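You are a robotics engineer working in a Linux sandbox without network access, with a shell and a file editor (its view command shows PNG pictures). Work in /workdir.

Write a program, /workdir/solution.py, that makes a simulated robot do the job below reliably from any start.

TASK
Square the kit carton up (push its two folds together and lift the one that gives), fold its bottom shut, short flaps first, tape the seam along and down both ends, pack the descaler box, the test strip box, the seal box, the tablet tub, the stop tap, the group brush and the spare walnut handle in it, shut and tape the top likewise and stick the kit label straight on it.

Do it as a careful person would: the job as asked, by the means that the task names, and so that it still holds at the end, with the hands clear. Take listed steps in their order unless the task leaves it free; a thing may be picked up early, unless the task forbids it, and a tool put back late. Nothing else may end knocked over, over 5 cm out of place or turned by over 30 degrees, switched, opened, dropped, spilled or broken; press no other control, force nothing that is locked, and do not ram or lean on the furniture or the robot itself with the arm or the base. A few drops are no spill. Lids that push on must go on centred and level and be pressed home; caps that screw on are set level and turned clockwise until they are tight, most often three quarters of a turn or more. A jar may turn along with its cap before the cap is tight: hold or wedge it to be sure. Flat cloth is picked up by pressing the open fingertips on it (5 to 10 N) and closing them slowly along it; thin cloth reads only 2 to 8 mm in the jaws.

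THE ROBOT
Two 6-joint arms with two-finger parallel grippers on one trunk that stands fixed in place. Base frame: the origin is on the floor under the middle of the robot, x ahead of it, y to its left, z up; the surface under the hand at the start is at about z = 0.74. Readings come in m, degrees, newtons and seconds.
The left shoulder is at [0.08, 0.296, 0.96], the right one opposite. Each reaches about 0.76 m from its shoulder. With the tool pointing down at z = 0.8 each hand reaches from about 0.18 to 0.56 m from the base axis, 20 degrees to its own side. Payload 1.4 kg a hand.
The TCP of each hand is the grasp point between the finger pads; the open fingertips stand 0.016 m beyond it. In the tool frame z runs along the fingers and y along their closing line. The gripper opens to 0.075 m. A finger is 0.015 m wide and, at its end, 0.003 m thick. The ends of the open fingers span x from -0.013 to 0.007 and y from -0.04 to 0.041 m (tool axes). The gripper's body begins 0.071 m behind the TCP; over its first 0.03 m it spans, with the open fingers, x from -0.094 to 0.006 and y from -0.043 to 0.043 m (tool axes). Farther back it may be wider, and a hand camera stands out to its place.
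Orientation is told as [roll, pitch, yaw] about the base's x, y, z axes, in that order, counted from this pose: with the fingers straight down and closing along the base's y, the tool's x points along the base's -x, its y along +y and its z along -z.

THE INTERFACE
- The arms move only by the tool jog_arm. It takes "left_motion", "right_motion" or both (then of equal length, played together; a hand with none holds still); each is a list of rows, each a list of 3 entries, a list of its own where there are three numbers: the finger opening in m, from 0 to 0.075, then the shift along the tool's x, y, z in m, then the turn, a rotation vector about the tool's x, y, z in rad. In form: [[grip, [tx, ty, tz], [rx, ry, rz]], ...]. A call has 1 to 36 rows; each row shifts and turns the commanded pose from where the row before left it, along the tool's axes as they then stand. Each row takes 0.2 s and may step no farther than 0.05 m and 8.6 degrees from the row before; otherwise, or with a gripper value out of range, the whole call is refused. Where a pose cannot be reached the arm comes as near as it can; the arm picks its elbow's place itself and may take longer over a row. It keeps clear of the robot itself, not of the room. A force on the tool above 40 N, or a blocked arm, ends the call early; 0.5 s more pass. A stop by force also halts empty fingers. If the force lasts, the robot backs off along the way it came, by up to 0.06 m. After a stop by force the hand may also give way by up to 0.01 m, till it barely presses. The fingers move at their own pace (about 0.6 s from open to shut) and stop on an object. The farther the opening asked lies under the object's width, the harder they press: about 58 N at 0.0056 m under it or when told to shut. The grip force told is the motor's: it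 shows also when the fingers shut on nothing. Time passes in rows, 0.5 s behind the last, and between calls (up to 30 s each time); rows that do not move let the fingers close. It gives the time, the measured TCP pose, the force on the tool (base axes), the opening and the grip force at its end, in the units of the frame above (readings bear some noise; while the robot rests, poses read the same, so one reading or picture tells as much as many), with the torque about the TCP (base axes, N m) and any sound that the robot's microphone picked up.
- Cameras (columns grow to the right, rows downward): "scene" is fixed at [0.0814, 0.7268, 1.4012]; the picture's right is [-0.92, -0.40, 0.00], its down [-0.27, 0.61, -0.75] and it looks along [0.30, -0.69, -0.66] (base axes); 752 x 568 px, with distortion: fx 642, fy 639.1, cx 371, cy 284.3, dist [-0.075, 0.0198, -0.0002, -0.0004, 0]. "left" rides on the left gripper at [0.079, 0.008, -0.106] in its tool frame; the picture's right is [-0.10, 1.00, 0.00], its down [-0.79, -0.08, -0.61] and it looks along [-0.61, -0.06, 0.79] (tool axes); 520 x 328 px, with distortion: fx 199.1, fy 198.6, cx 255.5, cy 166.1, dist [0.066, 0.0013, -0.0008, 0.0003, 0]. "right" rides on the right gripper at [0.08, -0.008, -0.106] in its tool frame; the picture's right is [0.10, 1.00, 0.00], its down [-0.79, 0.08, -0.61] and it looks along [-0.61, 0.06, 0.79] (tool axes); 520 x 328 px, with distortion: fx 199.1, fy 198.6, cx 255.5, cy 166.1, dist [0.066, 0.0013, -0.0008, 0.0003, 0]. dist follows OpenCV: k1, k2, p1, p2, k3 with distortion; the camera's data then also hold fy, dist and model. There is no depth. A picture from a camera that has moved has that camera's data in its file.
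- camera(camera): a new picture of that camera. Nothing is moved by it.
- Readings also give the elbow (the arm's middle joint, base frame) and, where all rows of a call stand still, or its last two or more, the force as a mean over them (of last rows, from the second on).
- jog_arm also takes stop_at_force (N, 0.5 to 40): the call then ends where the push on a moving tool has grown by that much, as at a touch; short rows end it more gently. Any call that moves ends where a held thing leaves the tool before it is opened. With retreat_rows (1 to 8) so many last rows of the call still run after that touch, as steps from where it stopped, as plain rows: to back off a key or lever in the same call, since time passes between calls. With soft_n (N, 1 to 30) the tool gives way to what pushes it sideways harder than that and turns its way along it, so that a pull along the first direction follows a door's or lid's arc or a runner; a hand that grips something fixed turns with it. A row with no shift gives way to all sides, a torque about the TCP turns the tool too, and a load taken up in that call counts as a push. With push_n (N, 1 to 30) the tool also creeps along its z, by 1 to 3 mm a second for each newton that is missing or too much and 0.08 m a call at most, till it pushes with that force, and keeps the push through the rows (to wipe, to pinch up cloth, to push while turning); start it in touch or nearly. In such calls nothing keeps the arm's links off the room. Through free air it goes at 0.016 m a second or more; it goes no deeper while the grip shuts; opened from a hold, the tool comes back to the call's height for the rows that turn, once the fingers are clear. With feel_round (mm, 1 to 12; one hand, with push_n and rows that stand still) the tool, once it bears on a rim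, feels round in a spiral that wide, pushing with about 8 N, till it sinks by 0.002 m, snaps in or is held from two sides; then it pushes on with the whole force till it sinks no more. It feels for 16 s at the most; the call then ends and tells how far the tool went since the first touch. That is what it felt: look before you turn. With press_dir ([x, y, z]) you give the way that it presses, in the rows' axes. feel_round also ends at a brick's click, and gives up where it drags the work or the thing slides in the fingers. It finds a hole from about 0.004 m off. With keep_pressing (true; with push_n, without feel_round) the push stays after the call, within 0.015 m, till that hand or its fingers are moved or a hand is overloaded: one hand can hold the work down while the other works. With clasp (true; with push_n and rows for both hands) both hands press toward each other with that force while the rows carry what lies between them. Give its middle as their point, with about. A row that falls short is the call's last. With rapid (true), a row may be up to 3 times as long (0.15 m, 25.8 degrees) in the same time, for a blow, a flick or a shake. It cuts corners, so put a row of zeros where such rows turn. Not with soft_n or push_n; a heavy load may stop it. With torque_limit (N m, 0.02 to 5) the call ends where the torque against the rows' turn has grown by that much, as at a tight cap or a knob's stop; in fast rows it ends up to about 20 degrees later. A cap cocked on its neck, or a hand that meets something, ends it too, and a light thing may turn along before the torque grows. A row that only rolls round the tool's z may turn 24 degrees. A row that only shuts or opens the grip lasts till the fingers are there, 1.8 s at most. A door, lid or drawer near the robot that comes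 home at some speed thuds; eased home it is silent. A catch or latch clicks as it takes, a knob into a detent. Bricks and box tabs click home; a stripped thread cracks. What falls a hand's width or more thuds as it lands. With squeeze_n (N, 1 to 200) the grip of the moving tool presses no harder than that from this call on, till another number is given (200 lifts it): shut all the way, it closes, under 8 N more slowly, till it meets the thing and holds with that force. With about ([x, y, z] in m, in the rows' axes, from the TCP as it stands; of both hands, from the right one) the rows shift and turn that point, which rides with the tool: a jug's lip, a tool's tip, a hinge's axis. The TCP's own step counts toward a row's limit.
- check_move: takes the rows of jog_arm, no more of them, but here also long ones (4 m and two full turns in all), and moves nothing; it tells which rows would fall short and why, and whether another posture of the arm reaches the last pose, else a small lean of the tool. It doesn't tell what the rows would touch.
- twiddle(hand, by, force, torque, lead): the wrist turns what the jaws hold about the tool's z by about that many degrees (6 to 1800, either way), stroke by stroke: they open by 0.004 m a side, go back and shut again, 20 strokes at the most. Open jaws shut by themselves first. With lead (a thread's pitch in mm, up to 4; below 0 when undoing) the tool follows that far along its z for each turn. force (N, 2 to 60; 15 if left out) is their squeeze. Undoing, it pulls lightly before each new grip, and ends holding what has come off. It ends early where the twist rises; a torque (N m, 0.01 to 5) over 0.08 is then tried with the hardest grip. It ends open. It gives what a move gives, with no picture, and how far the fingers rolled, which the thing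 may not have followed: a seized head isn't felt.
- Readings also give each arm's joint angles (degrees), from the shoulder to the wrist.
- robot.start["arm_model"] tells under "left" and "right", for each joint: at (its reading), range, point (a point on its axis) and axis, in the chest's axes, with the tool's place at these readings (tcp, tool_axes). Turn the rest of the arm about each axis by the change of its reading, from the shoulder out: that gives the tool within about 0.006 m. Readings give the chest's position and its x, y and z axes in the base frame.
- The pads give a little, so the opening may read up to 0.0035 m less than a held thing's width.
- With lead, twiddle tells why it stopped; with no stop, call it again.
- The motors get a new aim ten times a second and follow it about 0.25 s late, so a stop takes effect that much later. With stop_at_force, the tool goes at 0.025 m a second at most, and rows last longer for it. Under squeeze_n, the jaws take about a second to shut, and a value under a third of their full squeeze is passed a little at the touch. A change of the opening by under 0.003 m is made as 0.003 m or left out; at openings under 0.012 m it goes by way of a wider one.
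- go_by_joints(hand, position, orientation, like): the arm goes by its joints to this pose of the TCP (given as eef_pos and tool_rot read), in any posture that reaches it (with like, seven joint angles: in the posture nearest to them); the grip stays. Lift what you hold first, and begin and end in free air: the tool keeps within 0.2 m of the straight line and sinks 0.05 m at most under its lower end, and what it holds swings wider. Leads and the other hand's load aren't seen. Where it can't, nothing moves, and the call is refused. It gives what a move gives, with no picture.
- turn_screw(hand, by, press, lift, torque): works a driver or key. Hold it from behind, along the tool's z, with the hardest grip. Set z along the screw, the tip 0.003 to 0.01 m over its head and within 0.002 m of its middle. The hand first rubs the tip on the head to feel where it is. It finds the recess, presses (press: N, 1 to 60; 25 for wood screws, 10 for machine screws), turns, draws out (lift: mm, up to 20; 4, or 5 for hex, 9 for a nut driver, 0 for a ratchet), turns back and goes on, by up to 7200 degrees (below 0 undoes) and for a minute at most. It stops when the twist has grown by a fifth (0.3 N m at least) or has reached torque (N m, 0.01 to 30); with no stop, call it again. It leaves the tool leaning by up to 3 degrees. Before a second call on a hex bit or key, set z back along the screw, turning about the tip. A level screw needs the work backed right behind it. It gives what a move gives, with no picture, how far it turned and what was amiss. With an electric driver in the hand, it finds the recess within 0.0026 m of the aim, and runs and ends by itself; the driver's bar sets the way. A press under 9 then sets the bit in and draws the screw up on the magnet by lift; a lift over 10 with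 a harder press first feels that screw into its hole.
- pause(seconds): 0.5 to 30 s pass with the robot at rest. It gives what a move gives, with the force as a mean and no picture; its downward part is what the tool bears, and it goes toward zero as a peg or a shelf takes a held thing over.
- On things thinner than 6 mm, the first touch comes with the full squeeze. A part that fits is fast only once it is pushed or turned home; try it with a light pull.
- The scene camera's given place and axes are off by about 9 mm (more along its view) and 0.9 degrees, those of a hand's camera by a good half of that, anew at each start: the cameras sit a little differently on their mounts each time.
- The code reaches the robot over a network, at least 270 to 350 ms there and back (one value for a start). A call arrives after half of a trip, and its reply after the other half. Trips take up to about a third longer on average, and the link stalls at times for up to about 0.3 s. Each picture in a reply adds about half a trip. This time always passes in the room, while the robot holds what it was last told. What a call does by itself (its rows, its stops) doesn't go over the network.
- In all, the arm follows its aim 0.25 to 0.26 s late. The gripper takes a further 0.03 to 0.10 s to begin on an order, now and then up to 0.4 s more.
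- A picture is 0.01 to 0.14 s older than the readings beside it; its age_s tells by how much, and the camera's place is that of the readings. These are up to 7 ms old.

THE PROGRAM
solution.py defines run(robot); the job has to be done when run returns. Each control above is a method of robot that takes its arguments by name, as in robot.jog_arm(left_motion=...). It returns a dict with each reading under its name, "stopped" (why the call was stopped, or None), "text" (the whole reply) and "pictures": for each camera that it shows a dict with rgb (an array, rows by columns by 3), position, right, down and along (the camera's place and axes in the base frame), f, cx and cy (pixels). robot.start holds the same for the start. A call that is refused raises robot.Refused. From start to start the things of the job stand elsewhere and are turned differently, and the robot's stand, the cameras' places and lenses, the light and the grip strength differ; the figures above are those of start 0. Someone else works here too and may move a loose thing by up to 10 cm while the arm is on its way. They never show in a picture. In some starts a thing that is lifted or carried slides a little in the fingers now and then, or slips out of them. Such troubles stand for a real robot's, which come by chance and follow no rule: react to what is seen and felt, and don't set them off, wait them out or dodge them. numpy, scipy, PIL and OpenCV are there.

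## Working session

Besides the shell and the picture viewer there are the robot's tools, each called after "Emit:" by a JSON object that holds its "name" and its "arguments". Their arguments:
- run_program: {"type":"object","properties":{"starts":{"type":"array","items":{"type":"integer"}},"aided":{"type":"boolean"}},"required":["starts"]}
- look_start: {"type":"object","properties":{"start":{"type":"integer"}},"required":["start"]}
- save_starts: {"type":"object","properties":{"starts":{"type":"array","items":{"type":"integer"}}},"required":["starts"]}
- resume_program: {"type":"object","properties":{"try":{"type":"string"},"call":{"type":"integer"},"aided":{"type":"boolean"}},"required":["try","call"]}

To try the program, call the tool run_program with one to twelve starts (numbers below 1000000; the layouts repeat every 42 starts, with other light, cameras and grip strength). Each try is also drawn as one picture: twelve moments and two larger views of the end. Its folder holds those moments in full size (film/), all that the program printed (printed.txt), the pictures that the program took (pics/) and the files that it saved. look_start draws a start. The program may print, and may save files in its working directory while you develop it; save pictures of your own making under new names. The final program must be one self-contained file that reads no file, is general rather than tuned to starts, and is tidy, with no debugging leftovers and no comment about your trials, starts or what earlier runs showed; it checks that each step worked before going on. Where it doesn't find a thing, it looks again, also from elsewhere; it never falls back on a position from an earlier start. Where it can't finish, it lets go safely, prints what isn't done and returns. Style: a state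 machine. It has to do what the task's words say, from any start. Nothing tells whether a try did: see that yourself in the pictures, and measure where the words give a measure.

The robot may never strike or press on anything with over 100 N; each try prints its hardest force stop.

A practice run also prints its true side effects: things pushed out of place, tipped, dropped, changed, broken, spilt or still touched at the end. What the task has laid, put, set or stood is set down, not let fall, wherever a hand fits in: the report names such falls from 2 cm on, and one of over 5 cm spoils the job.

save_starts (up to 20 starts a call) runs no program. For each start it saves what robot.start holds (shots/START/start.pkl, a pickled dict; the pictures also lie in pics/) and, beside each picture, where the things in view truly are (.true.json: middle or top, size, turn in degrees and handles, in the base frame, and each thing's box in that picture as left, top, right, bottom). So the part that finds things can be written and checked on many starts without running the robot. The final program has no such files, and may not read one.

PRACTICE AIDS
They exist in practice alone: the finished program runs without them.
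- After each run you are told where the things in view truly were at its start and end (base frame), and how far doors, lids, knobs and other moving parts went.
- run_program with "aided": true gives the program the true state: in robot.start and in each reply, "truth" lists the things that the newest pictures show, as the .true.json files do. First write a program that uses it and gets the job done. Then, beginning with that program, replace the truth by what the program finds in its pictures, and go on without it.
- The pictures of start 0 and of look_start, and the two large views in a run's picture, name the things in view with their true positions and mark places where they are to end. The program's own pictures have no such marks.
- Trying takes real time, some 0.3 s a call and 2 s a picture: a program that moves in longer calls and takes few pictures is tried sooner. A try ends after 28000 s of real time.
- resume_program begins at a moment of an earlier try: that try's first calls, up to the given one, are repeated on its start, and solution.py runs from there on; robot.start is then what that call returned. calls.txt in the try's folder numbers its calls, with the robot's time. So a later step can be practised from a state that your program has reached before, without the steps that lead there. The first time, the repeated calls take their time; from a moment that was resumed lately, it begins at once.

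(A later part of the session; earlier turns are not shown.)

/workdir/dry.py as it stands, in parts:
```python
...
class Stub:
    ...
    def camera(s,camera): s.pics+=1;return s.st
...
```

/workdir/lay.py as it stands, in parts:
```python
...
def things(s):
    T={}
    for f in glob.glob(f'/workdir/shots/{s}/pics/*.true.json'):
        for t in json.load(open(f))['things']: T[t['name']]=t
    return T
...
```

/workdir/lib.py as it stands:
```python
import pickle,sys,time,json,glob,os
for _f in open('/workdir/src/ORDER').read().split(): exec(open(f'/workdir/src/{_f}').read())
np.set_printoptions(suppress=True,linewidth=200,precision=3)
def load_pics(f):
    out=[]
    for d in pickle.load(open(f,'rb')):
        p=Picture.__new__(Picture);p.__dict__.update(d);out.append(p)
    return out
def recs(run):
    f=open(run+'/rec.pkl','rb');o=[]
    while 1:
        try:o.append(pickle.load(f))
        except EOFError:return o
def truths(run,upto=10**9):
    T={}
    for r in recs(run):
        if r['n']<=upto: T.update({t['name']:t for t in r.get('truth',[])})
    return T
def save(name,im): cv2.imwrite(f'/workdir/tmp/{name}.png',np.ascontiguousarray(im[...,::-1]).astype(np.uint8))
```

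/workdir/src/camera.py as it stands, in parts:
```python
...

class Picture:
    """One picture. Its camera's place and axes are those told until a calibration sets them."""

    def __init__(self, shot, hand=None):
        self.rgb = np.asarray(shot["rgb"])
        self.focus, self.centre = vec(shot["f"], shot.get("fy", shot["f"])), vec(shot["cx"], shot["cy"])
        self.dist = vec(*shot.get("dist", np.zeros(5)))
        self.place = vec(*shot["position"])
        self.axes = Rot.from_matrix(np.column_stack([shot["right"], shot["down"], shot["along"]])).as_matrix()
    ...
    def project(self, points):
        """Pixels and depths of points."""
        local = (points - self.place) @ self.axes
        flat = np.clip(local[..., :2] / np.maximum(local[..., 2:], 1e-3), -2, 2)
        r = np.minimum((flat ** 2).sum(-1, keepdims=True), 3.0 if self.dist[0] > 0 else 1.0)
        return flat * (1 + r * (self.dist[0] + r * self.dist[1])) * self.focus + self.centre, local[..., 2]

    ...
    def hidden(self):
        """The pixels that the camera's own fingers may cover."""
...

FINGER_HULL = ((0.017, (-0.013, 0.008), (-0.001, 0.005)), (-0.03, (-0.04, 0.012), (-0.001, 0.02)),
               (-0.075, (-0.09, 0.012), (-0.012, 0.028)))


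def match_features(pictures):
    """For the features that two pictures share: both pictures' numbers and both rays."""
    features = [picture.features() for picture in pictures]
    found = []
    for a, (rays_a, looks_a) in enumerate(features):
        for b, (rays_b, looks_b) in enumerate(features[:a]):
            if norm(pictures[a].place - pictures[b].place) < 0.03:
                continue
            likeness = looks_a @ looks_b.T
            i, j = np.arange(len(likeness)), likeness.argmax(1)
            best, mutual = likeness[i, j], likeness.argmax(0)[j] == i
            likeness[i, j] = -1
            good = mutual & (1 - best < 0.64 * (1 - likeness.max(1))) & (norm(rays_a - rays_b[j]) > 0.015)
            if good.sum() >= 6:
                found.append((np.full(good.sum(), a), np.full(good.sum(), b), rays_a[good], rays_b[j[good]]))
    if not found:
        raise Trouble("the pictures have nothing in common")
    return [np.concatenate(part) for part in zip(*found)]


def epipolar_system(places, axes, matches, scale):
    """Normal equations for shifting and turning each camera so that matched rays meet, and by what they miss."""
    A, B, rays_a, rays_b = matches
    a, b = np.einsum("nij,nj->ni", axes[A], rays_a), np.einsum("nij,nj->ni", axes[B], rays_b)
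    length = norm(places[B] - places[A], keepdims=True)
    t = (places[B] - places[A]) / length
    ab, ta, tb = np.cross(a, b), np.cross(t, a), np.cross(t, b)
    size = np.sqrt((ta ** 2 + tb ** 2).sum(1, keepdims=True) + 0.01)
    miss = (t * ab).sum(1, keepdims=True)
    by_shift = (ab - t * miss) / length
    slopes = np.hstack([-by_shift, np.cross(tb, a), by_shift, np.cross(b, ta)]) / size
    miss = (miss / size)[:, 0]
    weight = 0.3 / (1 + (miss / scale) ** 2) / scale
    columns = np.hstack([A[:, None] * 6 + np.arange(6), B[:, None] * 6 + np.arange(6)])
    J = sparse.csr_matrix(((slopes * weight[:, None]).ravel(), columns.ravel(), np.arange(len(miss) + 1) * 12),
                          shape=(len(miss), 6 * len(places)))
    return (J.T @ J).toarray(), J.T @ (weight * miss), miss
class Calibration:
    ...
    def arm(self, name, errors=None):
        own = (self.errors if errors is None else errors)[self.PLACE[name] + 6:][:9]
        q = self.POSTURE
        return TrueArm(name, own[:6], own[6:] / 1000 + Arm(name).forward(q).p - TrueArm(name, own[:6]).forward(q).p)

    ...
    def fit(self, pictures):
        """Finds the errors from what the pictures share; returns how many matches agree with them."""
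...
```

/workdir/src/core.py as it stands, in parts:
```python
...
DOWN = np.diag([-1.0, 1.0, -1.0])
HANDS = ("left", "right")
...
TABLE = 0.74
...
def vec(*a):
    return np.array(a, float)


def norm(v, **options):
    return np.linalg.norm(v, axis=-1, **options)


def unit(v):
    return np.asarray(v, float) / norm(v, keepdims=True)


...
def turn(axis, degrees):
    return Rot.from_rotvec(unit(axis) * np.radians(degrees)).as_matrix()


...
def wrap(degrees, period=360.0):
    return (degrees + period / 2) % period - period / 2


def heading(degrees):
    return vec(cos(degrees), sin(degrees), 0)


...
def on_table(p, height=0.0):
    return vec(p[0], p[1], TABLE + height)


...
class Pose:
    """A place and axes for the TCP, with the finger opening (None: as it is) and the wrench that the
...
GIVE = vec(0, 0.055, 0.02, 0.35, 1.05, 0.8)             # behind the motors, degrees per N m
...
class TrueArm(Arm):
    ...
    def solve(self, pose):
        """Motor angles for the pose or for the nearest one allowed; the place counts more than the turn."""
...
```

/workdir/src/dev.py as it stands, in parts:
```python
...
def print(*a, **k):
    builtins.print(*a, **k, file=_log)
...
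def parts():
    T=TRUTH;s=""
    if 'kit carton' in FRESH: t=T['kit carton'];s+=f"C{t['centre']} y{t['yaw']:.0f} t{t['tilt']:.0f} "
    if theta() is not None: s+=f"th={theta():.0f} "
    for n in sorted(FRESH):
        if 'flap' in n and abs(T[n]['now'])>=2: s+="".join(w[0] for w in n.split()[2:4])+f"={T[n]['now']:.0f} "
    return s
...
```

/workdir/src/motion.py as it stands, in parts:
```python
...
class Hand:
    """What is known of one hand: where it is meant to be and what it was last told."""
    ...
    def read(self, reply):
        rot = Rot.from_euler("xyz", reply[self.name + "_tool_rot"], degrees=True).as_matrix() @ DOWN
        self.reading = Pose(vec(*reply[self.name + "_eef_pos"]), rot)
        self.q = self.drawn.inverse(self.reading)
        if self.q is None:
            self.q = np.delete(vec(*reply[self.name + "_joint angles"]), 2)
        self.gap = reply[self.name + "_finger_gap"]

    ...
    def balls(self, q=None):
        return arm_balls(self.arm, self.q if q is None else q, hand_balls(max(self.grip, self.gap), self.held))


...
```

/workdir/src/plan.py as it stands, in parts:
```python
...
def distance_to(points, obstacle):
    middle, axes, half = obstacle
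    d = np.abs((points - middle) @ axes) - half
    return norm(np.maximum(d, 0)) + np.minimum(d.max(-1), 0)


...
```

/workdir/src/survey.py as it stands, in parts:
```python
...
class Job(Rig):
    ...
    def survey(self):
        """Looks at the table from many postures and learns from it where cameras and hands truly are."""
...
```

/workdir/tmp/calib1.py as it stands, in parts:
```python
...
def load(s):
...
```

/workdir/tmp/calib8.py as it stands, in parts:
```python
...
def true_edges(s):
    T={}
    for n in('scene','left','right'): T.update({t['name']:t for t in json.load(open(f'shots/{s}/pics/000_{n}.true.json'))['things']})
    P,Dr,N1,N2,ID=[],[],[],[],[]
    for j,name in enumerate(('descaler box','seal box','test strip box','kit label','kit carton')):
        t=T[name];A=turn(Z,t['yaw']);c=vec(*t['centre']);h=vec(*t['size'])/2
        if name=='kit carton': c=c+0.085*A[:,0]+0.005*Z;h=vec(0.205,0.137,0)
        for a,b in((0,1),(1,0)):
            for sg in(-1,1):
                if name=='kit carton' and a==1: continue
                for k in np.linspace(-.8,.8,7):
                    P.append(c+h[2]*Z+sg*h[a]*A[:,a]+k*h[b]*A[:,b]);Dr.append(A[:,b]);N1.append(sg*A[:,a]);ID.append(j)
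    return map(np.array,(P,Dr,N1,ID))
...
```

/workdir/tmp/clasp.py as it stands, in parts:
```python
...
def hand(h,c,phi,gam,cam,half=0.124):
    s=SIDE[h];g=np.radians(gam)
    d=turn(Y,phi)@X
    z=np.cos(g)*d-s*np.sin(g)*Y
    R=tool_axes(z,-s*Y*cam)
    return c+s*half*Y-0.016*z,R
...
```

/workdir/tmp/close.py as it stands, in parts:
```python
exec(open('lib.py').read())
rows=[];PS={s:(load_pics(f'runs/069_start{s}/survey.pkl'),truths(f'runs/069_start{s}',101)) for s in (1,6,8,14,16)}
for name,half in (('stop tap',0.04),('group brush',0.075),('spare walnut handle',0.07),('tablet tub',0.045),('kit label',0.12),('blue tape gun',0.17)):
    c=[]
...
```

View /workdir/tmp/a.png

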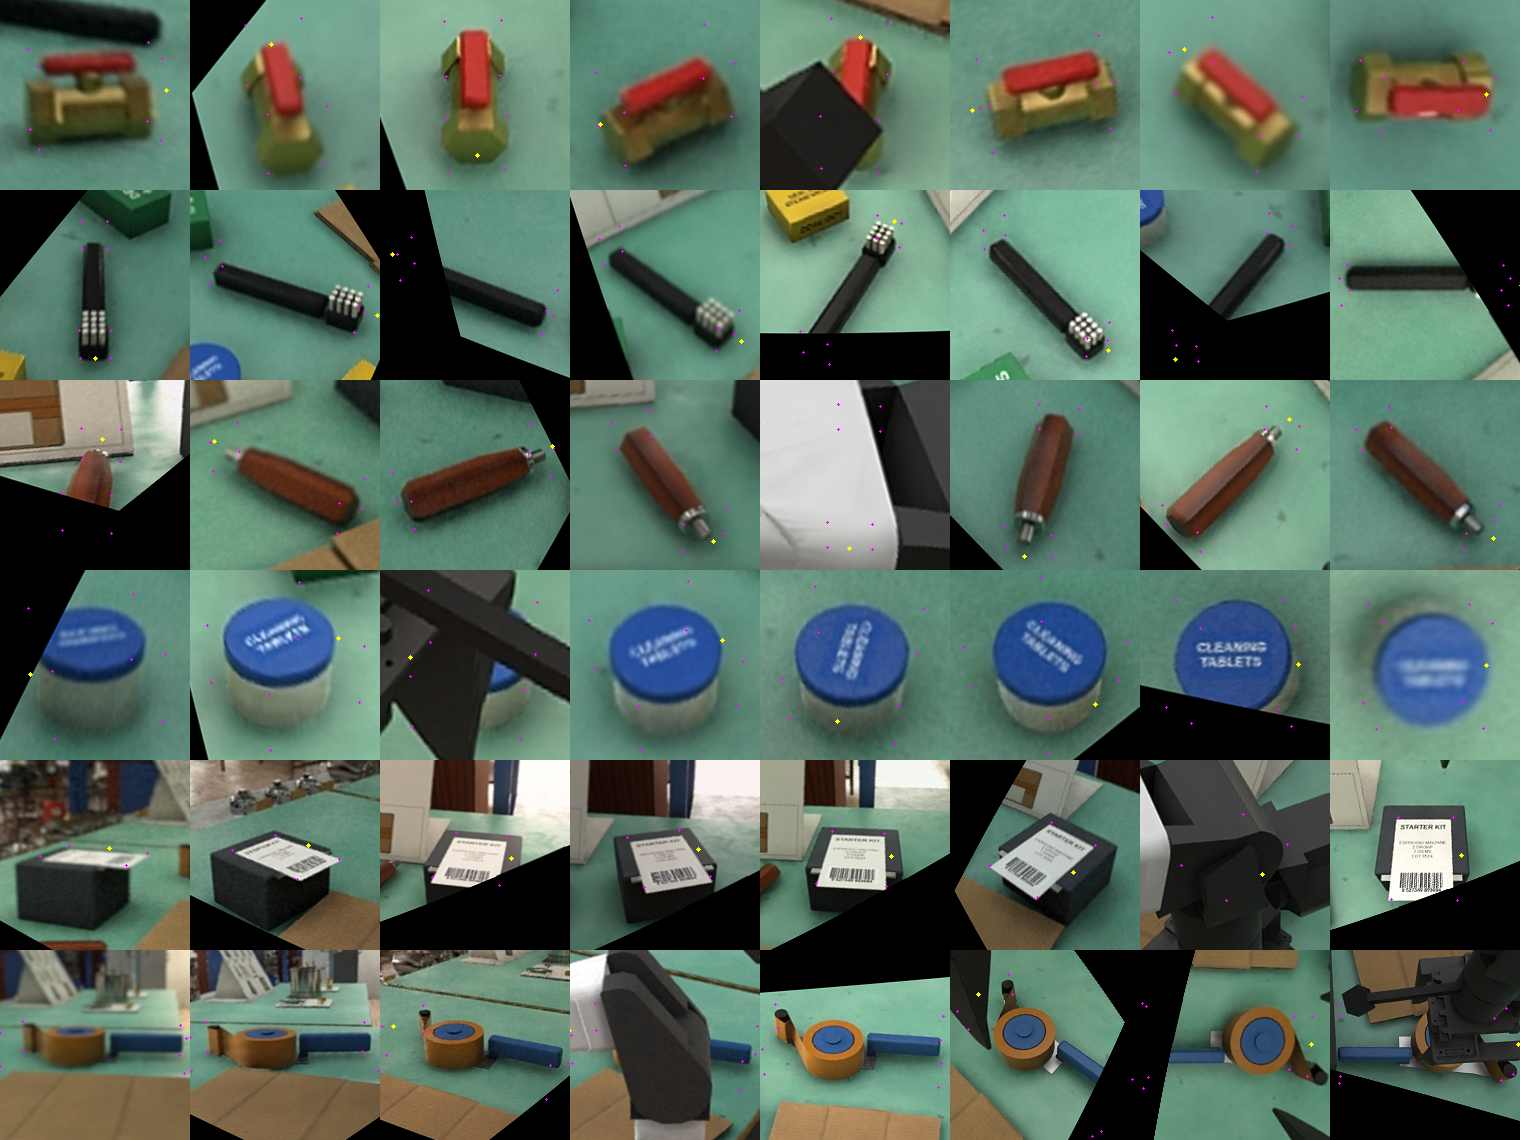

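```bash
cd /workdir; cat > tmp/col.py <<'E'
exec(open('lib.py').read())
def tone(p):
    L=np.log(cv2.GaussianBlur(p.rgb,(0,0),0.6).astype(np.float32)+8);F=np.dstack([L[...,0]-L[...,1],L[...,2]-L[...,1],L[...,1]]);return F
S={}
for s in (1,2,6,8,14,16):
    P=load_pics(f'runs/069_start{s}/survey.pkl');T=truths(f'runs/069_start{s}',101);o=[]
    for p in P:
        F=tone(p);H=p.hidden();g=np.stack(np.meshgrid(np.arange(0.3,0.62,.01),np.arange(-.5,.5,.01),[TABLE]),-1).reshape(-1,3)
        def at(W):
            u,z=p.project(W);u=np.round(u).astype(int);ok=(z>0.05)&(u>=0).all(1)&(u<H.shape[::-1]).all(1);u=u[ok];u=u[~H[u[:,1],u[:,0]]];return F[u[:,1],u[:,0]]
        f=at(g);f=f[(f[:,0]<-0.18)&(f[:,2]>4.2)]
        if len(f)<100: continue
        t0=np.median(f,0);o.append(np.r_[t0,p.name=='left',p.name=='scene'])
        S.setdefault('table',[]).append(f[::5]-t0)
        def add(cls,name,x,y,z):
            t=T.get(name)
            if not t or (s==2 and 'tub' in name): return
            c=on_table(t.get('handles',[t['centre']])[0]);W=c+np.stack(np.meshgrid(np.linspace(*x,6),np.linspace(*y,6),np.linspace(*z,3)),-1).reshape(-1,3)@turn(Z,t['yaw']).T
            if unit(p.place-c)[2]>0.45: S.setdefault(cls,[]).append(at(W)-t0)
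        add('green','descaler box',(-.04,.04),(-.02,.02),(.005,.03));add('orange','test strip box',(-.03,.03),(-.012,.012),(.005,.018));add('yellow','seal box',(-.025,.025),(-.02,.02),(.005,.022))
        add('blue','tablet tub',(-.016,.016),(-.016,.016),(.037,.039));add('brass','stop tap',(-.022,-.018),(-.005,.005),(.008,.012));add('red','stop tap',(-.005,.015),(-.001,.001),(.033,.034))
        add('black','group brush',(-.05,.02),(-.002,.002),(.006,.008));add('walnut','spare walnut handle',(-.05,.02),(-.008,.008),(.01,.018));add('white','kit label',(-.034,.034),(-.05,.05),(.075,.075))
        add('feeder','kit label',(-.05,.05),(-.0,.07),(.01,.02));add('card','kit carton',(-.1,.27),(-.12,.12),(.01,.01));add('gunblue','blue tape gun',(-.04,.04),(-.006,.006),(.025,.035));add('roll','blue tape gun',(.12,.15),(-.018,-.015),(.04,.05));add('leaflet','leaflet',(-.19,.19),(-.09,-.05),(0.0,.0))
    o=np.array(o);print(s,[(np.median(o[k,:3],0).round(2),o[k,:3].std(0).round(2)) for k in (o[:,3]==1,(o[:,3]+o[:,4])==0,o[:,4]==1) if k.any()])
import colorsys
im=np.zeros((700,1400,3),np.uint8)
for i,(k,v) in enumerate(S.items()):
    v=np.vstack(v);print(k,len(v),*[np.percentile(v[:,c],[10,30,50,70,90]).round(2) for c in range(3)])
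    col=[int(255*c) for c in colorsys.hsv_to_rgb(i*0.381%1,1 if i%2 else .5,1)];v=v[np.random.permutation(len(v))[:900]]
    for x in v: cv2.circle(im,(int(200+x[0]*260),int(250-x[1]*230)),1,col);cv2.circle(im,(int(900+x[0]*260),int(150-x[2]*230)),1,col)
    m=np.median(v,0);cv2.putText(im,k,(int(200+m[0]*260),int(250-m[1]*230)),0,.6,(255,255,255),2);cv2.putText(im,k,(int(900+m[0]*260),int(150-m[2]*230)),0,.6,(255,255,255),2)
save('a',im)
E
python3 tmp/col.py
```

```text
1 [(array([-0.39, -0.13,  4.96], dtype=float32), array([0.02, 0.01, 0.08], dtype=float32)), (array([-0.33, -0.13,  4.92], dtype=float32), array([0.03, 0.01, 0.08], dtype=float32)), (array([-0.38, -0.13,  5.05], dtype=float32), array([0., 0., 0.], dtype=float32))]
2 [(array([-0.43, -0.18,  4.93], dtype=float32), array([0.02, 0.01, 0.05], dtype=float32)), (array([-0.31, -0.17,  5.01], dtype=float32), array([0.02, 0.  , 0.06], dtype=float32)), (array([-0.37, -0.2 ,  5.03], dtype=float32), array([0., 0., 0.], dtype=float32))]
6 [(array([-0.3 , -0.15,  5.15], dtype=float32), array([0.02, 0.01, 0.12], dtype=float32)), (array([-0.28, -0.17,  5.29], dtype=float32), array([0.02, 0.01, 0.07], dtype=float32)), (array([-0.32, -0.14,  5.24], dtype=float32), array([0., 0., 0.], dtype=float32))]
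8 [(array([-0.35, -0.19,  5.11], dtype=float32), array([0.02, 0.01, 0.07], dtype=float32)), (array([-0.32, -0.17,  5.16], dtype=float32), array([0.02, 0.01, 0.07], dtype=float32)), (array([-0.31, -0.18,  5.22], dtype=float32), array([0., 0., 0.], dtype=float32))]
14 [(array([-0.37, -0.15,  5.04], dtype=float32), array([0.03, 0.01, 0.07], dtype=float32)), (array([-0.35, -0.18,  5.08], dtype=float32), array([0.02, 0.01, 0.07], dtype=float32)), (array([-0.26, -0.18,  5.06], dtype=float32), array([0., 0., 0.], dtype=float32))]
16 [(array([-0.37, -0.14,  4.98], dtype=float32), array([0.03, 0.01, 0.07], dtype=float32)), (array([-0.37, -0.12,  5.03], dtype=float32), array([0.03, 0.01, 0.09], dtype=float32)), (array([-0.33, -0.13,  5.05], dtype=float32), array([0., 0., 0.], dtype=float32))]
table 26527 [-0.06 -0.02  0.    0.02  0.05] [-0.02 -0.01  0.    0.01  0.02] [-0.27 -0.06  0.    0.04  0.09]
green 8423 [-0.51 -0.34 -0.25 -0.07  0.08] [-0.38 -0.28 -0.23 -0.13 -0.05] [-0.9  -0.35 -0.24 -0.1   0.1 ]
orange 5399 [0.72 0.85 0.93 0.97 1.02] [-0.69 -0.6  -0.52 -0.41 -0.24] [-1.04 -0.49 -0.42 -0.34 -0.11]
yellow 9678 [0.44 0.48 0.51 0.53 0.55] [-1.13 -1.01 -0.94 -0.86 -0.73] [-0.59 -0.1   0.02  0.07  0.13]
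blue 7072 [-0.19 -0.13 -0.09 -0.02  0.09] [0.38 0.51 0.63 0.68 0.73] [-0.6  -0.53 -0.47 -0.34 -0.12]
brass 6708 [0.32 0.43 0.49 0.54 0.62] [-0.68 -0.58 -0.5  -0.4  -0.28] [-0.9  -0.61 -0.52 -0.37 -0.13]
red 7069 [0.7  0.97 1.21 1.37 1.48] [-0.03  0.    0.02  0.03  0.06] [-1.02 -0.89 -0.76 -0.6  -0.34]
black 10381 [0.22 0.29 0.32 0.34 0.37] [0.03 0.07 0.09 0.1  0.13] [-1.66 -1.44 -1.35 -1.27 -1.12]
walnut 10963 [0.6  0.76 0.86 0.93 0.99] [-0.31 -0.22 -0.16 -0.1  -0.02] [-1.3  -1.14 -1.   -0.85 -0.65]
white 7308 [0.3  0.33 0.35 0.37 0.39] [0.1  0.11 0.12 0.13 0.14] [-0.12  0.2   0.34  0.4   0.48]
feeder 9069 [0.19 0.24 0.29 0.33 0.37] [0.08 0.11 0.13 0.15 0.17] [-1.56 -1.32 -1.18 -0.13  0.39]
card 6588 [0.51 0.54 0.56 0.58 0.61] [-0.25 -0.23 -0.22 -0.21 -0.19] [-0.5  -0.36 -0.31 -0.26 -0.19]
gunblue 2426 [-0.27 -0.2  -0.12 -0.05  0.04] [0.42 0.5  0.51 0.53 0.55] [-1.14 -1.   -0.79 -0.6  -0.47]
roll 2994 [-0.06  0.33  0.57  0.7   0.78] [-0.6  -0.44 -0.12  0.21  0.56] [-0.72 -0.57 -0.44 -0.38 -0.26]
leaflet 6915 [0.31 0.33 0.35 0.36 0.49] [-0.18  0.03  0.04  0.05  0.06] [-0.78 -0.12 -0.03  0.03  0.09]
```

View /workdir/tmp/a.png

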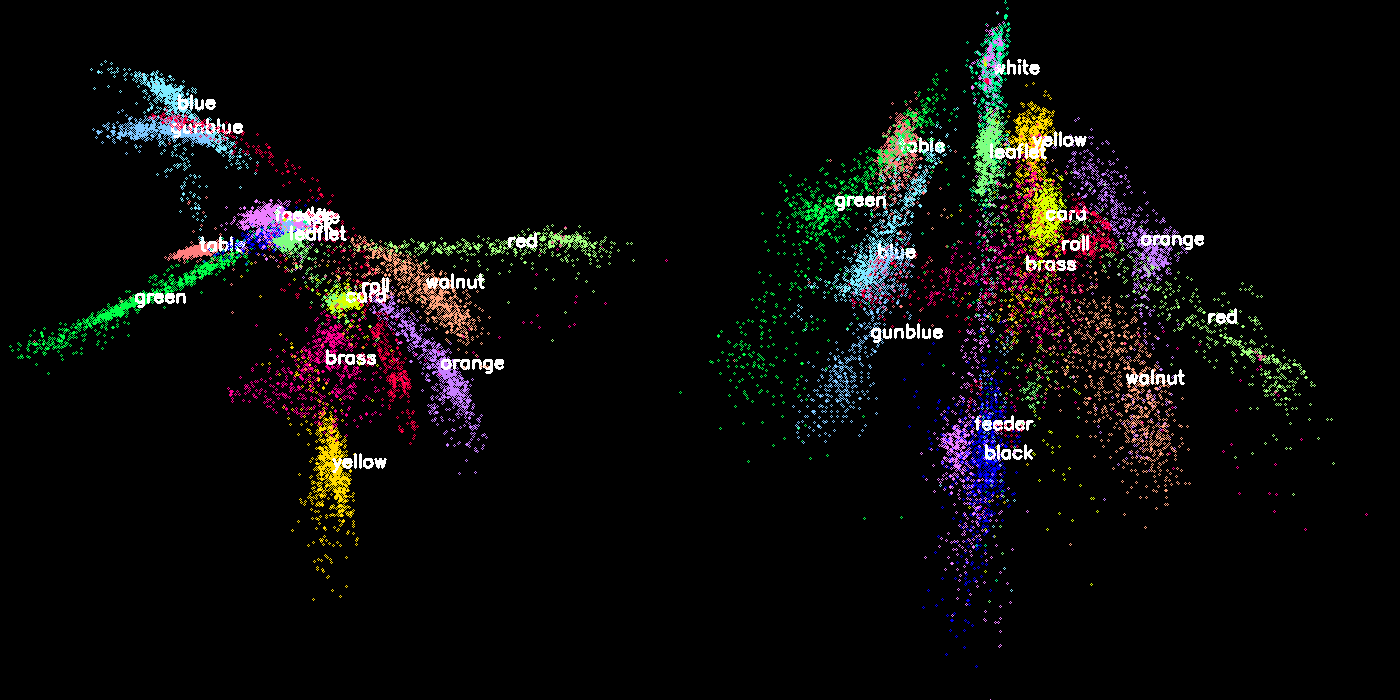

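```bash
cd /workdir; python3 - <<'E'
s=open('src/camera.py').read()
a=s.index('class Picture:');b=s.index('def match_features')
s=s[:a]+'''FINGER_HULL = ((0.017, (-0.013, 0.008), (-0.001, 0.005)), (-0.03, (-0.04, 0.012), (-0.001, 0.02)),
               (-0.075, (-0.09, 0.012), (-0.012, 0.028)))


class Picture:
    """A picture with the lens's distortion taken out. Its camera's place and axes are those told
    until a calibration sets them."""

    def __init__(self, shot, hand=None):
        self.focus, self.centre = vec(shot["f"], shot.get("fy", shot["f"])), vec(shot["cx"], shot["cy"])
        K = np.array([[self.focus[0], 0, self.centre[0]], [0, self.focus[1], self.centre[1]], [0, 0, 1]])
        rgb = np.asarray(shot["rgb"], np.uint8)
        maps = cv2.initUndistortRectifyMap(K, vec(*shot.get("dist", [0] * 5)), None, K, rgb.shape[1::-1], cv2.CV_32FC1)
        self.rgb = cv2.remap(rgb, *maps, cv2.INTER_CUBIC, borderMode=cv2.BORDER_REPLICATE)
        self.hidden = 1 - cv2.remap(np.ones(rgb.shape[:2], np.uint8), *maps, cv2.INTER_NEAREST)
        self.place = vec(*shot["position"])
        self.axes = Rot.from_matrix(np.column_stack([shot["right"], shot["down"], shot["along"]])).as_matrix()
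        self.name, self.mount = "scene", (self.place, self.axes)
        self.labels = None
        if hand is not None:
            p, R = hand.reading.p, hand.reading.R
            self.name, self.q = hand.name, hand.q - GIVE * hand.torque
            self.mount = R.T @ (self.place - p), R.T @ self.axes
            self.hidden[int(0.72 * len(rgb)):] = 1
            for side in (-1, 1):
                finger = [[x, side * (hand.gap / 2 + y), z] for z, xs, ys in FINGER_HULL for x in xs for y in ys]
                outline = cv2.convexHull(self.project(p + np.array(finger) @ R.T)[0].astype(np.int32))
                cv2.fillConvexPoly(self.hidden, outline, 1)
                cv2.polylines(self.hidden, [outline], True, 1, 14)

    def project(self, points):
        """Pixels and depths of points."""
        local = (points - self.place) @ self.axes
        return local[..., :2] / np.maximum(local[..., 2:], 0.01) * self.focus + self.centre, local[..., 2]

    def hide(self, middles, radii):
        """Marks what these balls may cover."""
        pixels, depths = self.project(middles)
        for pixel, depth, radius, distance in zip(pixels, depths, radii, norm(middles - self.place)):
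            if depth > 0.3 * distance:
                size = 1.25 * radius * self.focus[0] * distance / depth ** 2
                cv2.circle(self.hidden, pixel.astype(int).tolist(), int(size) + 2, 1, -1)

    def sample(self, image, points):
        """An image of this picture's size at a grid of points; 0 outside of it."""
        pixels, depths = self.project(points)
        pixels[depths < 0.03] = -9
        return cv2.remap(image, pixels.astype(np.float32), None, cv2.INTER_LINEAR)

    def features(self):
        """Rays to the picture's features, in the camera's axes, and their looks."""
        grey = cv2.cvtColor(self.rgb, cv2.COLOR_RGB2GRAY)
        points, looks = cv2.SIFT_create(1200, contrastThreshold=0.015).detectAndCompute(grey, 1 - self.hidden)
        if len(points) < 2:
            return np.zeros((2, 3)), np.zeros((2, 128), np.float32)
        flat = (np.array([point.pt for point in points]) - 0.25 - self.centre) / self.focus
        return unit(np.c_[flat, np.ones(len(flat))]), np.sqrt(looks / looks.sum(1)[:, None])


'''+s[b:]
open('src/camera.py','w').write(s)
E
cat > src/things.py <<'E'
# ---------------------------------------------------------------- finding things in pictures

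# Tones of the materials as log red/green, log blue/green and log green, less those of the table.
TONES = {"table": [(0, 0, 0), (-0.02, -0.01, -0.6), (0.1, 0.03, 0.1)],
         "green": [(-0.3, -0.26, -0.3), (-0.5, -0.36, -0.9), (-0.15, -0.17, -0.2)],
         "blue": [(-0.1, 0.62, -0.5), (-0.12, 0.48, -0.9)],
         "yellow": [(0.5, -0.95, 0), (0.5, -0.85, -0.7)],
         "orange": [(0.95, -0.53, -0.4), (0.97, -0.55, -1.1)],
         "cardboard": [(0.56, -0.22, -0.3), (0.54, -0.25, -1.1)],
         "brass": [(0.48, -0.52, -0.5), (0.25, -0.55, -0.7)],
         "tape": [(0.73, -0.5, -0.45)],
         "red": [(1.3, 0.02, -0.8)],
         "walnut": [(0.88, -0.16, -1.0)],
         "black": [(0.3, 0.1, -1.4), (0.25, 0.05, -2.0)],
         "white": [(0.35, 0.12, 0.35)],
         "grey": [(0.34, 0.04, -0.05), (0.33, 0.03, -0.6)]}
MATERIALS = list(TONES) + ["hidden"]
TONE_WEIGHTS = np.float32([1, 1, 0.3])


def tones(picture):
    logs = np.log(cv2.GaussianBlur(picture.rgb.astype(np.float32), (0, 0), 0.7) + 8)
    return np.dstack([logs[..., 0] - logs[..., 1], logs[..., 2] - logs[..., 1], logs[..., 1]])


def grid(xs, ys, height=0.0):
    return np.stack(np.broadcast_arrays(xs[:, None], ys[None], TABLE + height), -1)


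def table_tone(pictures):
    """The table's tone in the pictures of one camera."""
    points = grid(np.arange(0.3, 0.62, 0.01), np.arange(-0.5, 0.5, 0.01))
    seen = np.vstack([picture.sample(tones(picture), points)[picture.sample(1 - picture.hidden, points) > 0]
                      for picture in pictures])
    green = seen[(seen[:, 0] - 0.5 * seen[:, 1] < -0.05) & (seen[:, 1] < 0.1) & (seen[:, 2] > 3.8)]
    return np.median(green, 0) if len(green) > 50 else vec(-0.34, -0.15, 5.05)


def classify(picture, table):
    """Gives each pixel the number of its material."""
    own = (tones(picture) - np.float32(table)) * TONE_WEIGHTS
    known = np.float32(sum(TONES.values(), [])) * TONE_WEIGHTS
    numbers = np.repeat(np.arange(len(TONES)), [len(some) for some in TONES.values()])
    picture.labels = np.uint8(numbers[(own @ known.T - (known ** 2).sum(1) / 2).argmax(-1)])
    picture.labels[picture.hidden > 0] = MATERIALS.index("hidden")


def evidence(picture, materials, others=-0.3):
    """How much each pixel speaks for a thing of these materials."""
    worth = {"table": -1, "hidden": 0, **dict.fromkeys(materials, 1)}
    return cv2.GaussianBlur(np.float32([worth.get(name, others) for name in MATERIALS])[picture.labels], (0, 0), 0.8)


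def slab(x0, x1, half, z0, z1):
    return np.array([[x, y, z] for x in (x0, x1) for y in (-half, half) for z in (z0, z1)])


def disc(x, y, radius, z0, z1):
    return np.array([vec(x, y, z) + radius * heading(a) for a in range(0, 360, 20) for z in (z0, z1)])


def cover(picture, parts, corner, shape):
    """How far these convex parts cover each pixel of a window."""
    mask = np.zeros(shape, np.uint8)
    for part in parts:
        outline = np.clip((picture.project(part)[0] - corner) * 16, -60000, 60000).astype(np.int32)
        cv2.fillConvexPoly(mask, cv2.convexHull(outline), 255, cv2.LINE_AA, 4)
    return mask


def fit_outline(parts_of, values, steps, pictures, materials, others=-0.3):
    """Changes the values, in ever smaller steps, till the outline of parts_of(values) lies on the materials.
    Returns them with the agreement (1 at best) and with how many whole views of it there are."""
    values, steps = vec(*values), vec(*steps)
    points = np.vstack(parts_of(values))
    windows = []
    for picture in pictures:
        pixels, depths = picture.project(points)
        margin = 0.03 * picture.focus[0] / max(depths.min(), 0.05)
        low = np.maximum(pixels.min(0) - margin, 0).astype(int)
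        high = np.minimum(pixels.max(0) + margin, picture.rgb.shape[1::-1]).astype(int)
        if depths.min() > 0.03 and (high > low + 8).all():
            window = np.s_[low[1]:high[1], low[0]:high[0]]
            shown = np.float32(picture.hidden[window] == 0)
            seen = (cover(picture, parts_of(values), low, shown.shape) * shown).sum() / 255
            whole = sum(cv2.contourArea(cv2.convexHull(np.float32(picture.project(part)[0]))) for part in parts_of(values))
            if seen > 20:
                windows.append((picture, low, evidence(picture, materials, others)[window], seen, min(seen / whole, 1.0)))
    windows = sorted(windows, key=lambda window: -window[3] * window[4])[:6]
    if not windows:
        return values, 0.0, 0.0

    def score(values):
        parts = parts_of(values)
        return sum(float(np.vdot(cover(picture, parts, low, worth.shape), worth)) for picture, low, worth, _, _ in windows) / 255

    best = score(values)
    for size in (1, 0.5, 0.25, 0.12):
        for _ in range(8):
            before = best
            for step in np.diag(steps * size)[steps > 0]:
                for sign in (1, -1):
                    other = score(values + sign * step)
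                    if other > best:
                        best, values = other, values + sign * step
                        break
            if best == before:
                break
    return values, best / sum(window[3] for window in windows), sum(window[4] for window in windows)


class Thing:
    """A rigid thing on the table. It is known by the outline of its convex parts in their materials."""

    def __init__(self, name, materials, parts, size, others=-0.3, yaws=range(0, 360, 15), offset=0.0):
        self.name, self.materials, self.parts, self.size = name, materials, parts, vec(*size)
        self.others, self.yaws, self.offset = others, yaws, offset
        self.at, self.yaw = None, 0.0

    def placed(self, values):
        return [on_table(values) + part @ turn(Z, values[2]).T for part in self.parts]

    def block(self):
        return block(self.at + turn(Z, self.yaw) @ (self.offset + np.zeros(3)), self.yaw, self.size)

    def guesses(self, pictures, near, within):
        """The likeliest places and turns: where the parts' tops show their materials, with something else round them."""
        cell = 0.004 if self.size[0] < 0.2 else 0.008
        half = int(np.abs(np.vstack(self.parts)[:, :2]).max() * 1.42 / cell) + 5
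        xs, ys = (np.arange(-within - half * cell, within + half * cell, cell) + middle for middle in near[:2])
        images = [evidence(picture, self.materials, -1.0) for picture in pictures]
        maps = []
        for part in self.parts:
            points = grid(xs, ys, np.median(part[:, 2]) if self.size[2] < 0.1 else 0.0)
            views = np.array([picture.sample(image, points) * (unit(picture.place - points)[..., 2] > 0.5)
                              for picture, image in zip(pictures, images)])
            maps.append(np.float32(views.sum(0) / (np.abs(views).sum(0) + 0.3)))
        found = []
        for yaw in self.yaws:
            feet = np.zeros((len(self.parts), 2 * half + 1, 2 * half + 1), np.uint8)
            for foot, part in zip(feet, self.parts):
                outline = ((part @ turn(Z, yaw).T)[:, 1::-1] / cell + half) * 16
                cv2.fillConvexPoly(foot, cv2.convexHull(outline.astype(np.int32)), 1, cv2.LINE_8, 4)
            ring = cv2.dilate(feet.max(0), np.ones((9, 9), np.uint8)) - cv2.dilate(feet.max(0), np.ones((3, 3), np.uint8))
            match = sum(cv2.matchTemplate(seen, np.float32(foot / feet.sum() - 0.6 * ring / ring.sum() / len(maps)), cv2.TM_CCORR)
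                        for seen, foot in zip(maps, feet))
            i, j = np.unravel_index(match.argmax(), match.shape)
            found.append((match[i, j], xs[i + half], ys[j + half], yaw))
        found.sort(reverse=True)
        return [found[0][1:]] + [guess[1:] for guess in found if abs(wrap(guess[3] - found[0][3])) > 60][:1]

    def find(self, pictures, near, within):
        """Looks for the thing round a place; tells whether it was seen."""
        steps = (0.004, 0.004, min(6.0, 0.5 / self.size[0]) * (len(self.yaws) > 1))
        fits = [fit_outline(self.placed, guess, steps, pictures, self.materials, self.others)
                for guess in self.guesses(pictures, near, within)]
        values, self.agreement, views = max(fits, key=lambda fit: fit[1] * min(fit[2], 1))
        if self.agreement < 0.3 or views < 0.6:
            return False
        self.at, self.yaw = on_table(values), wrap(values[2])
        return True


def box_thing(name, material, length, width, height):
    return Thing(name, [material], [slab(-length / 2, length / 2, width / 2, 0, height)], (length, width, height),
                 others=-0.1, yaws=range(0, 180, 15))


def kit_items():
    return [box_thing("descaler box", "green", 0.095, 0.048, 0.034),
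            box_thing("test strip box", "orange", 0.075, 0.034, 0.022),
            box_thing("seal box", "yellow", 0.06, 0.05, 0.026),
            Thing("tablet tub", ["blue"], [disc(0, 0, 0.026, 0.03, 0.039)], (0.052, 0.052, 0.039), others=-0.6, yaws=[0]),
            Thing("stop tap", ["brass", "red"], [slab(-0.026, 0.026, 0.0105, 0, 0.021), slab(-0.014, 0.024, 0.005, 0.03, 0.036)],
                  (0.052, 0.024, 0.036), others=0.0),
            Thing("group brush", ["black"], [slab(-0.0635, 0.04, 0.007, 0, 0.013), slab(0.04, 0.0635, 0.011, 0, 0.018)],
                  (0.127, 0.022, 0.03), others=0.0),
            Thing("spare walnut handle", ["walnut"], [slab(-0.0575, 0.01, 0.013, 0.002, 0.026), slab(0.01, 0.038, 0.01, 0.004, 0.024)],
                  (0.115, 0.032, 0.028), others=0.0)]


def tools():
    facing = range(-135, -44, 9)
    leaflet = np.vstack([slab(-0.21, 0.21, 0.096, 0, 0), slab(-0.21, 0.21, 0, 0.265, 0.265) + 0.07 * Y])
    return [Thing("tape gun", ["blue"], [slab(-0.06, 0.06, 0.011, 0.014, 0.044), disc(0.135, 0.027, 0.037, 0.05, 0.055)],
                  (0.307, 0.125, 0.058), others=-0.6, offset=vec(0.094, 0.018, 0)),
            Thing("label", ["white", "grey"], [slab(-0.038, 0.038, 0.057, 0.075, 0.075)], (0.12, 0.148, 0.075),
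                  others=-0.8, yaws=facing, offset=0.012 * Y),
            Thing("leaflet", ["white", "grey"], [leaflet], (0.42, 0.193, 0.265), others=0.0, yaws=facing)]


E
echo "core.py plan.py motion.py camera.py things.py survey.py" | tr ' ' '\n' > src/ORDER
cat >> lib.py <<'E'
def old_survey(s):
    run=f'/workdir/runs/069_start{s}';Rr=[r for r in recs(run)];P=[]
    for d in pickle.load(open(run+'/survey.pkl','rb')):
        shot=dict(rgb=d['rgb'],f=d['focus'][0],fy=d['focus'][1],cx=d['centre'][0],cy=d['centre'][1],dist=d['dist'],position=d['place'],right=d['axes'][:,0],down=d['axes'][:,1],along=d['axes'][:,2])
        H={h:Hand(h,Rr[1]) for h in HANDS};h=None
        if d['name']!='scene':
            h=H[d['name']];R=d['axes']@d['mount'][1].T;h.reading=Pose(d['place']-R@d['mount'][0],R);h.q=d['q']
        p=Picture(shot,h)
        for o in H.values():
            if o is not h:
                if o.name=='left' or h is None or True: m,r=o.balls(o.arm.solve(Pose(vec(0.27,0.42*o.arm.side,0.99),DOWN)));p.hide(m[0],r)
        P.append(p)
    for n in('scene','left','right'):
        t=table_tone([p for p in P if p.name==n])
        for p in P:
            if p.name==n: classify(p,t)
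    return P,truths(run,101)
COL=np.array([(120,200,160),(0,100,0),(0,60,255),(255,255,0),(255,120,0),(170,130,80),(150,150,0),(255,170,120),(255,0,0),(110,40,20),(0,0,0),(255,255,255),(160,160,160),(90,0,90)],np.uint8)
E
cat > tmp/find.py <<'E'
exec(open('lib.py').read())
names={'tape gun':'blue tape gun','label':'kit label'}
for s in (1,2,6,8,14,16):
    P,T=old_survey(s);o=f'{s}: '
    for t in kit_items()+tools():
        t0=time.time();ok=t.find(P,vec(0.5,0),0.55);g=T.get(names.get(t.name,t.name))
        if ok and g:
            c=vec(*g.get('handles',[g['centre']])[0]);e=((t.at-c)@turn(Z,g['yaw']))[:2]*1000
            o+=f"{t.name.split()[-2 if 'box' in t.name else -1][:5]} {e[0]:.0f},{e[1]:.0f},{wrap(t.yaw-g['yaw'],360 if len(t.yaws)>12 else 180)*(len(t.yaws)>1):.0f} q{t.agreement:.2f}|"
        else: o+=f'{t.name} {ok} {t.agreement:.2f}|'
    print(o,f'{time.time()-t0:.1f}s')
save('a',np.vstack([np.hstack([P[i].rgb[:240],COL[P[i].labels][:240]]) for i in (1,4,17)]))
E
time python3 tmp/find.py
```

```text
1: desca -4,3,-2 q0.52|strip 0,-1,-1 q0.39|seal -2,2,-2 q0.71|tub 2,-2,-0 q0.67|tap 0,1,2 q0.41|brush -26,414,26 q0.85|spare walnut handle False 0.24|gun -1,-0,-0 q0.62|label -10,-2,8 q1.01|leaflet True 0.84| 0.2s
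2: desca 2,3,1 q0.50|strip 1,3,-0 q0.57|seal -2,3,1 q0.69|tub -0,4,-0 q0.70|tap -3,-2,-4 q0.35|group brush False 0.23|spare walnut handle False 0.28|gun 1,1,1 q0.58|label -10,-4,8 q1.00|leafl 5,-6,-0 q0.82| 0.2s
6: desca -4,1,1 q0.42|strip -4,-1,-2 q0.47|seal 2,3,1 q0.68|tub 4,-1,0 q0.68|tap -0,1,-177 q0.35|brush -80,382,-81 q0.77|handl -18,2,-177 q0.32|gun 3,2,1 q0.61|label -2,-3,-1 q1.01|leaflet True 0.84| 0.2s
8: desca 3,2,-1 q0.42|strip 0,-0,0 q0.40|seal -3,2,1 q0.66|tub -1,1,-0 q0.75|tap 1,-1,178 q0.41|brush 2,3,0 q0.45|handl 2,3,-2 q0.33|gun 1,1,1 q0.69|label -4,-1,1 q0.96|leafl -0,-4,0 q0.82| 0.2s
14: desca -2,2,-0 q0.48|strip -0,-1,-2 q0.46|seal 1,-1,1 q0.69|tub 2,1,0 q0.74|tap -0,2,178 q0.43|brush 66,319,-100 q0.83|spare walnut handle False 0.22|gun 728,996,-177 q0.83|label -0,-3,2 q1.01|leafl 3,-2,1 q0.82| 0.2s
16: desca -2,-1,-4 q0.44|strip 1,-3,1 q0.47|seal 2,2,2 q0.67|tub 3,-1,0 q0.76|tap -1,0,178 q0.35|brush 6,-0,-0 q0.46|handl 5,-3,-2 q0.41|gun 1,-1,1 q0.67|label 0,-2,1 q0.97|leafl 0,-3,0 q0.82| 0.2s
real	0m25.797s
user	0m24.069s
sys	0m1.799s
```

View /workdir/tmp/a.png

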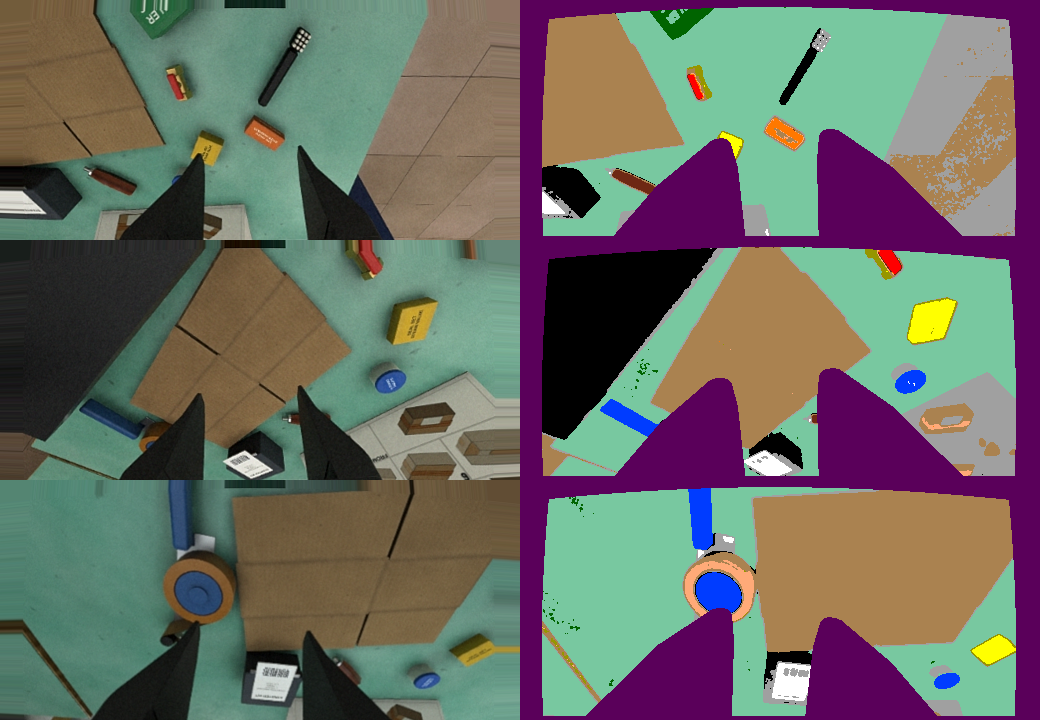

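```bash
cd /workdir; python3 - <<'E'
s=open('src/things.py').read()
s=s.replace('''"white": [(0.35, 0.12, 0.35)],
         "grey": [(0.34, 0.04, -0.05), (0.33, 0.03, -0.6)]}''','''"white": [(0.35, 0.12, 0.35), (0.34, 0.05, 0.05)],
         "grey": [(0.33, 0.05, -0.45)]}''').replace('"black": [(0.3, 0.1, -1.4)','"black": [(0.3, 0.1, -1.2)')
a=s.index('def evidence');b=s.index('def slab')
s=s[:a]+'''def showing(picture, *materials):
    return np.isin(picture.labels, [MATERIALS.index(name) for name in materials])


def evidence(picture, materials, others=-0.3):
    """How much each pixel speaks for a thing of these materials. Print on it and its blurred rim count as its own."""
    own = cv2.morphologyEx(np.uint8(showing(picture, *materials)), cv2.MORPH_CLOSE, np.ones((5, 5), np.uint8))
    rim = (cv2.dilate(own, np.ones((3, 3), np.uint8)) > 0) & (others > -0.5)
    worth = np.select([picture.hidden > 0, showing(picture, "table"), (own > 0) | rim], [0, -1, 1], others)
    return cv2.GaussianBlur(np.float32(worth), (0, 0), 1.0)


'''+s[b:]
a=s.index('def cover');b=s.index('    best = score(values)')
s=s[:a]+'''class Window:
    """The part of a picture round some convex parts, enlarged, with what each pixel is worth."""

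    def __init__(self, picture, parts, worth):
        self.picture = picture
        pixels, depths = picture.project(np.vstack(parts))
        margin = 0.03 * picture.focus[0] / max(depths.min(), 0.05)
        self.corner = np.maximum(pixels.min(0) - margin, 0)
        extent = np.maximum(np.minimum(pixels.max(0) + margin, picture.rgb.shape[1::-1]) - self.corner, 1)
        self.zoom = np.clip(300 / extent.max(), 1, 4)
        cut = lambda image: cv2.warpAffine(image, self.zoom * np.c_[np.eye(2), -self.corner], (extent * self.zoom).astype(int))
        self.shown = cut(np.float32(picture.hidden == 0)) * (depths.min() > 0.03)
        self.seen = float(np.vdot(self.cover(parts), self.shown))
        whole = cv2.contourArea(cv2.convexHull(np.float32(pixels))) * self.zoom ** 2
        self.share = min(1.0, self.seen / max(min(whole, sum(map(cv2.contourArea, self.outlines(parts))) / 256), 1))
        self.worth = cut(worth(picture)) if self.seen > 100 else None

    def outlines(self, parts):
        return [cv2.convexHull(np.clip((self.picture.project(part)[0] - self.corner) * self.zoom * 16, -1e5, 1e5).astype(np.int32))
                for part in parts]

    def cover(self, parts):
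        mask = np.zeros(self.shown.shape, np.float32)
        for outline in self.outlines(parts):
            cv2.fillConvexPoly(mask, outline, 1, cv2.LINE_8, 4)
        return mask


def fit_outline(parts_of, values, steps, pictures, materials, others=-0.3):
    """Changes the values, in ever smaller steps, till the outline of parts_of(values) lies on the materials.
    Returns them with the agreement (1 at best) and with how many whole views of it there are."""
    values, steps = vec(*values), vec(*steps)
    windows = [Window(picture, parts_of(values), lambda picture: evidence(picture, materials, others)) for picture in pictures]
    windows = sorted((window for window in windows if window.worth is not None),
                     key=lambda window: -window.seen * window.share / window.zoom ** 2)[:6]
    if not windows:
        return values, 0.0, 0.0

    def score(values):
        parts = parts_of(values)
        return sum(float(np.vdot(window.cover(parts), window.worth)) / window.zoom ** 2 for window in windows)

'''+s[b:]
s=s.replace("best / sum(window[3] for window in windows), sum(window[4] for window in windows)","best / sum(window.seen / window.zoom ** 2 for window in windows), sum(window.share for window in windows)")
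s=s.replace("def guesses(self, pictures, near, within):","def guesses(self, pictures, near, within, allowed):").replace("0.6 * ring / ring.sum()","ring / ring.sum()")
s=s.replace("""        found = []
        for yaw in self.yaws:""","""        found, barred = [], ~allowed(grid(xs[half:-half], ys[half:-half]))
        for yaw in self.yaws:""").replace("""            i, j = np.unravel_index""","""            match[barred] = -9
            i, j = np.unravel_index""")
s=s.replace("def find(self, pictures, near, within):","def find(self, pictures, near, within, allowed):").replace("self.guesses(pictures, near, within)","self.guesses(pictures, near, within, allowed)")
s=s.replace("self.agreement < 0.3","self.agreement < 0.4").replace('Thing("label", ["white", "grey"]','Thing("label", ["white"]')
s+='''def table_edges(pictures):
    """The table's near and left edge."""
    xs, ys = np.arange(0.05, 0.9, 0.005), np.arange(-0.5, 0.9, 0.005)
    seen = sum(picture.sample(np.float32(showing(picture, "table")), grid(xs, ys)) for picture in pictures) > 1.5
    return xs[np.argmax(seen.sum(1) > 30)], ys[::-1][np.argmax(seen.sum(0)[::-1] > 25)]


'''
open('src/things.py','w').write(s)
s=open('tmp/find.py').read()
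s=s.replace("    for t in kit_items()+tools():","    nx,ly=table_edges(P);o+=f'edges {nx:.3f} {ly:.3f} ';B=[]\n    al=lambda p:(p[...,0]>nx)&(p[...,1]<ly)&(p[...,0]<nx+0.68)&np.all([distance_to(p,b)>0 for b in B],0)\n    for t in tools()+kit_items():").replace("0.55);","0.55,al);B+=[t.block()] if ok and t.size[2]>.05 else [];")
open('tmp/find.py','w').write(s)
E
time python3 tmp/find.py
```

```text
1: edges 0.230 0.585 gun -1,0,-0 q0.66|label -1,-7,-1 q0.87|leaflet True 0.90|desca -4,3,-0 q0.55|strip -0,-2,-0 q0.70|seal -2,2,-0 q0.85|tub 2,-2,-0 q0.75|tap -0,1,1 q0.70|brush 0,-0,-0 q0.49|handl -18,-0,-177 q0.40| 0.7s
2: edges 0.230 0.540 gun -0,0,1 q0.64|label -4,-6,0 q0.85|leafl 6,-4,-1 q0.88|desca 2,2,1 q0.53|strip 1,3,-0 q0.83|seal -3,3,1 q0.87|tub 0,4,-0 q0.77|tap -3,-3,-2 q0.70|group brush False 0.38|handl 1,6,0 q0.57| 0.8s
6: edges 0.280 0.590 gun 3,2,0 q0.66|label -3,-5,0 q0.85|leaflet True 0.88|desca -4,1,0 q0.45|strip -4,-1,-1 q0.74|seal 2,4,0 q0.84|tub 4,-1,0 q0.76|tap -0,1,-180 q0.65|group brush False 0.38|handl -20,1,-177 q0.51| 0.6s
8: edges 0.135 0.540 gun -0,1,1 q0.73|label -3,-3,0 q0.90|leafl 0,-5,1 q0.89|desca 2,2,-1 q0.45|strip 1,-1,-1 q0.67|seal -3,2,1 q0.80|tub -1,1,-0 q0.83|tap -1,-1,179 q0.66|brush 0,3,0 q0.55|handl 2,2,-1 q0.57| 0.7s
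14: edges 0.230 0.535 gun 3,-1,1 q0.65|label 1,-4,-1 q0.92|leafl 2,-4,1 q0.87|desca -2,2,1 q0.52|strip -0,-1,-2 q0.75|seal 0,-2,0 q0.83|tub 1,2,0 q0.82|tap -0,1,178 q0.69|group brush False 0.35|handl 0,3,1 q0.50| 0.7s
16: edges 0.145 0.535 gun 0,0,-0 q0.71|label 1,-3,0 q0.94|leafl 1,-5,0 q0.85|desca -2,-1,-2 q0.47|strip 2,-2,-0 q0.76|seal 2,2,2 q0.82|tub 3,-0,0 q0.84|tap -2,-0,177 q0.60|brush 4,-0,0 q0.58|handl 4,-3,-1 q0.62| 0.7s
real	0m30.070s
user	0m29.253s
sys	0m1.642s
```

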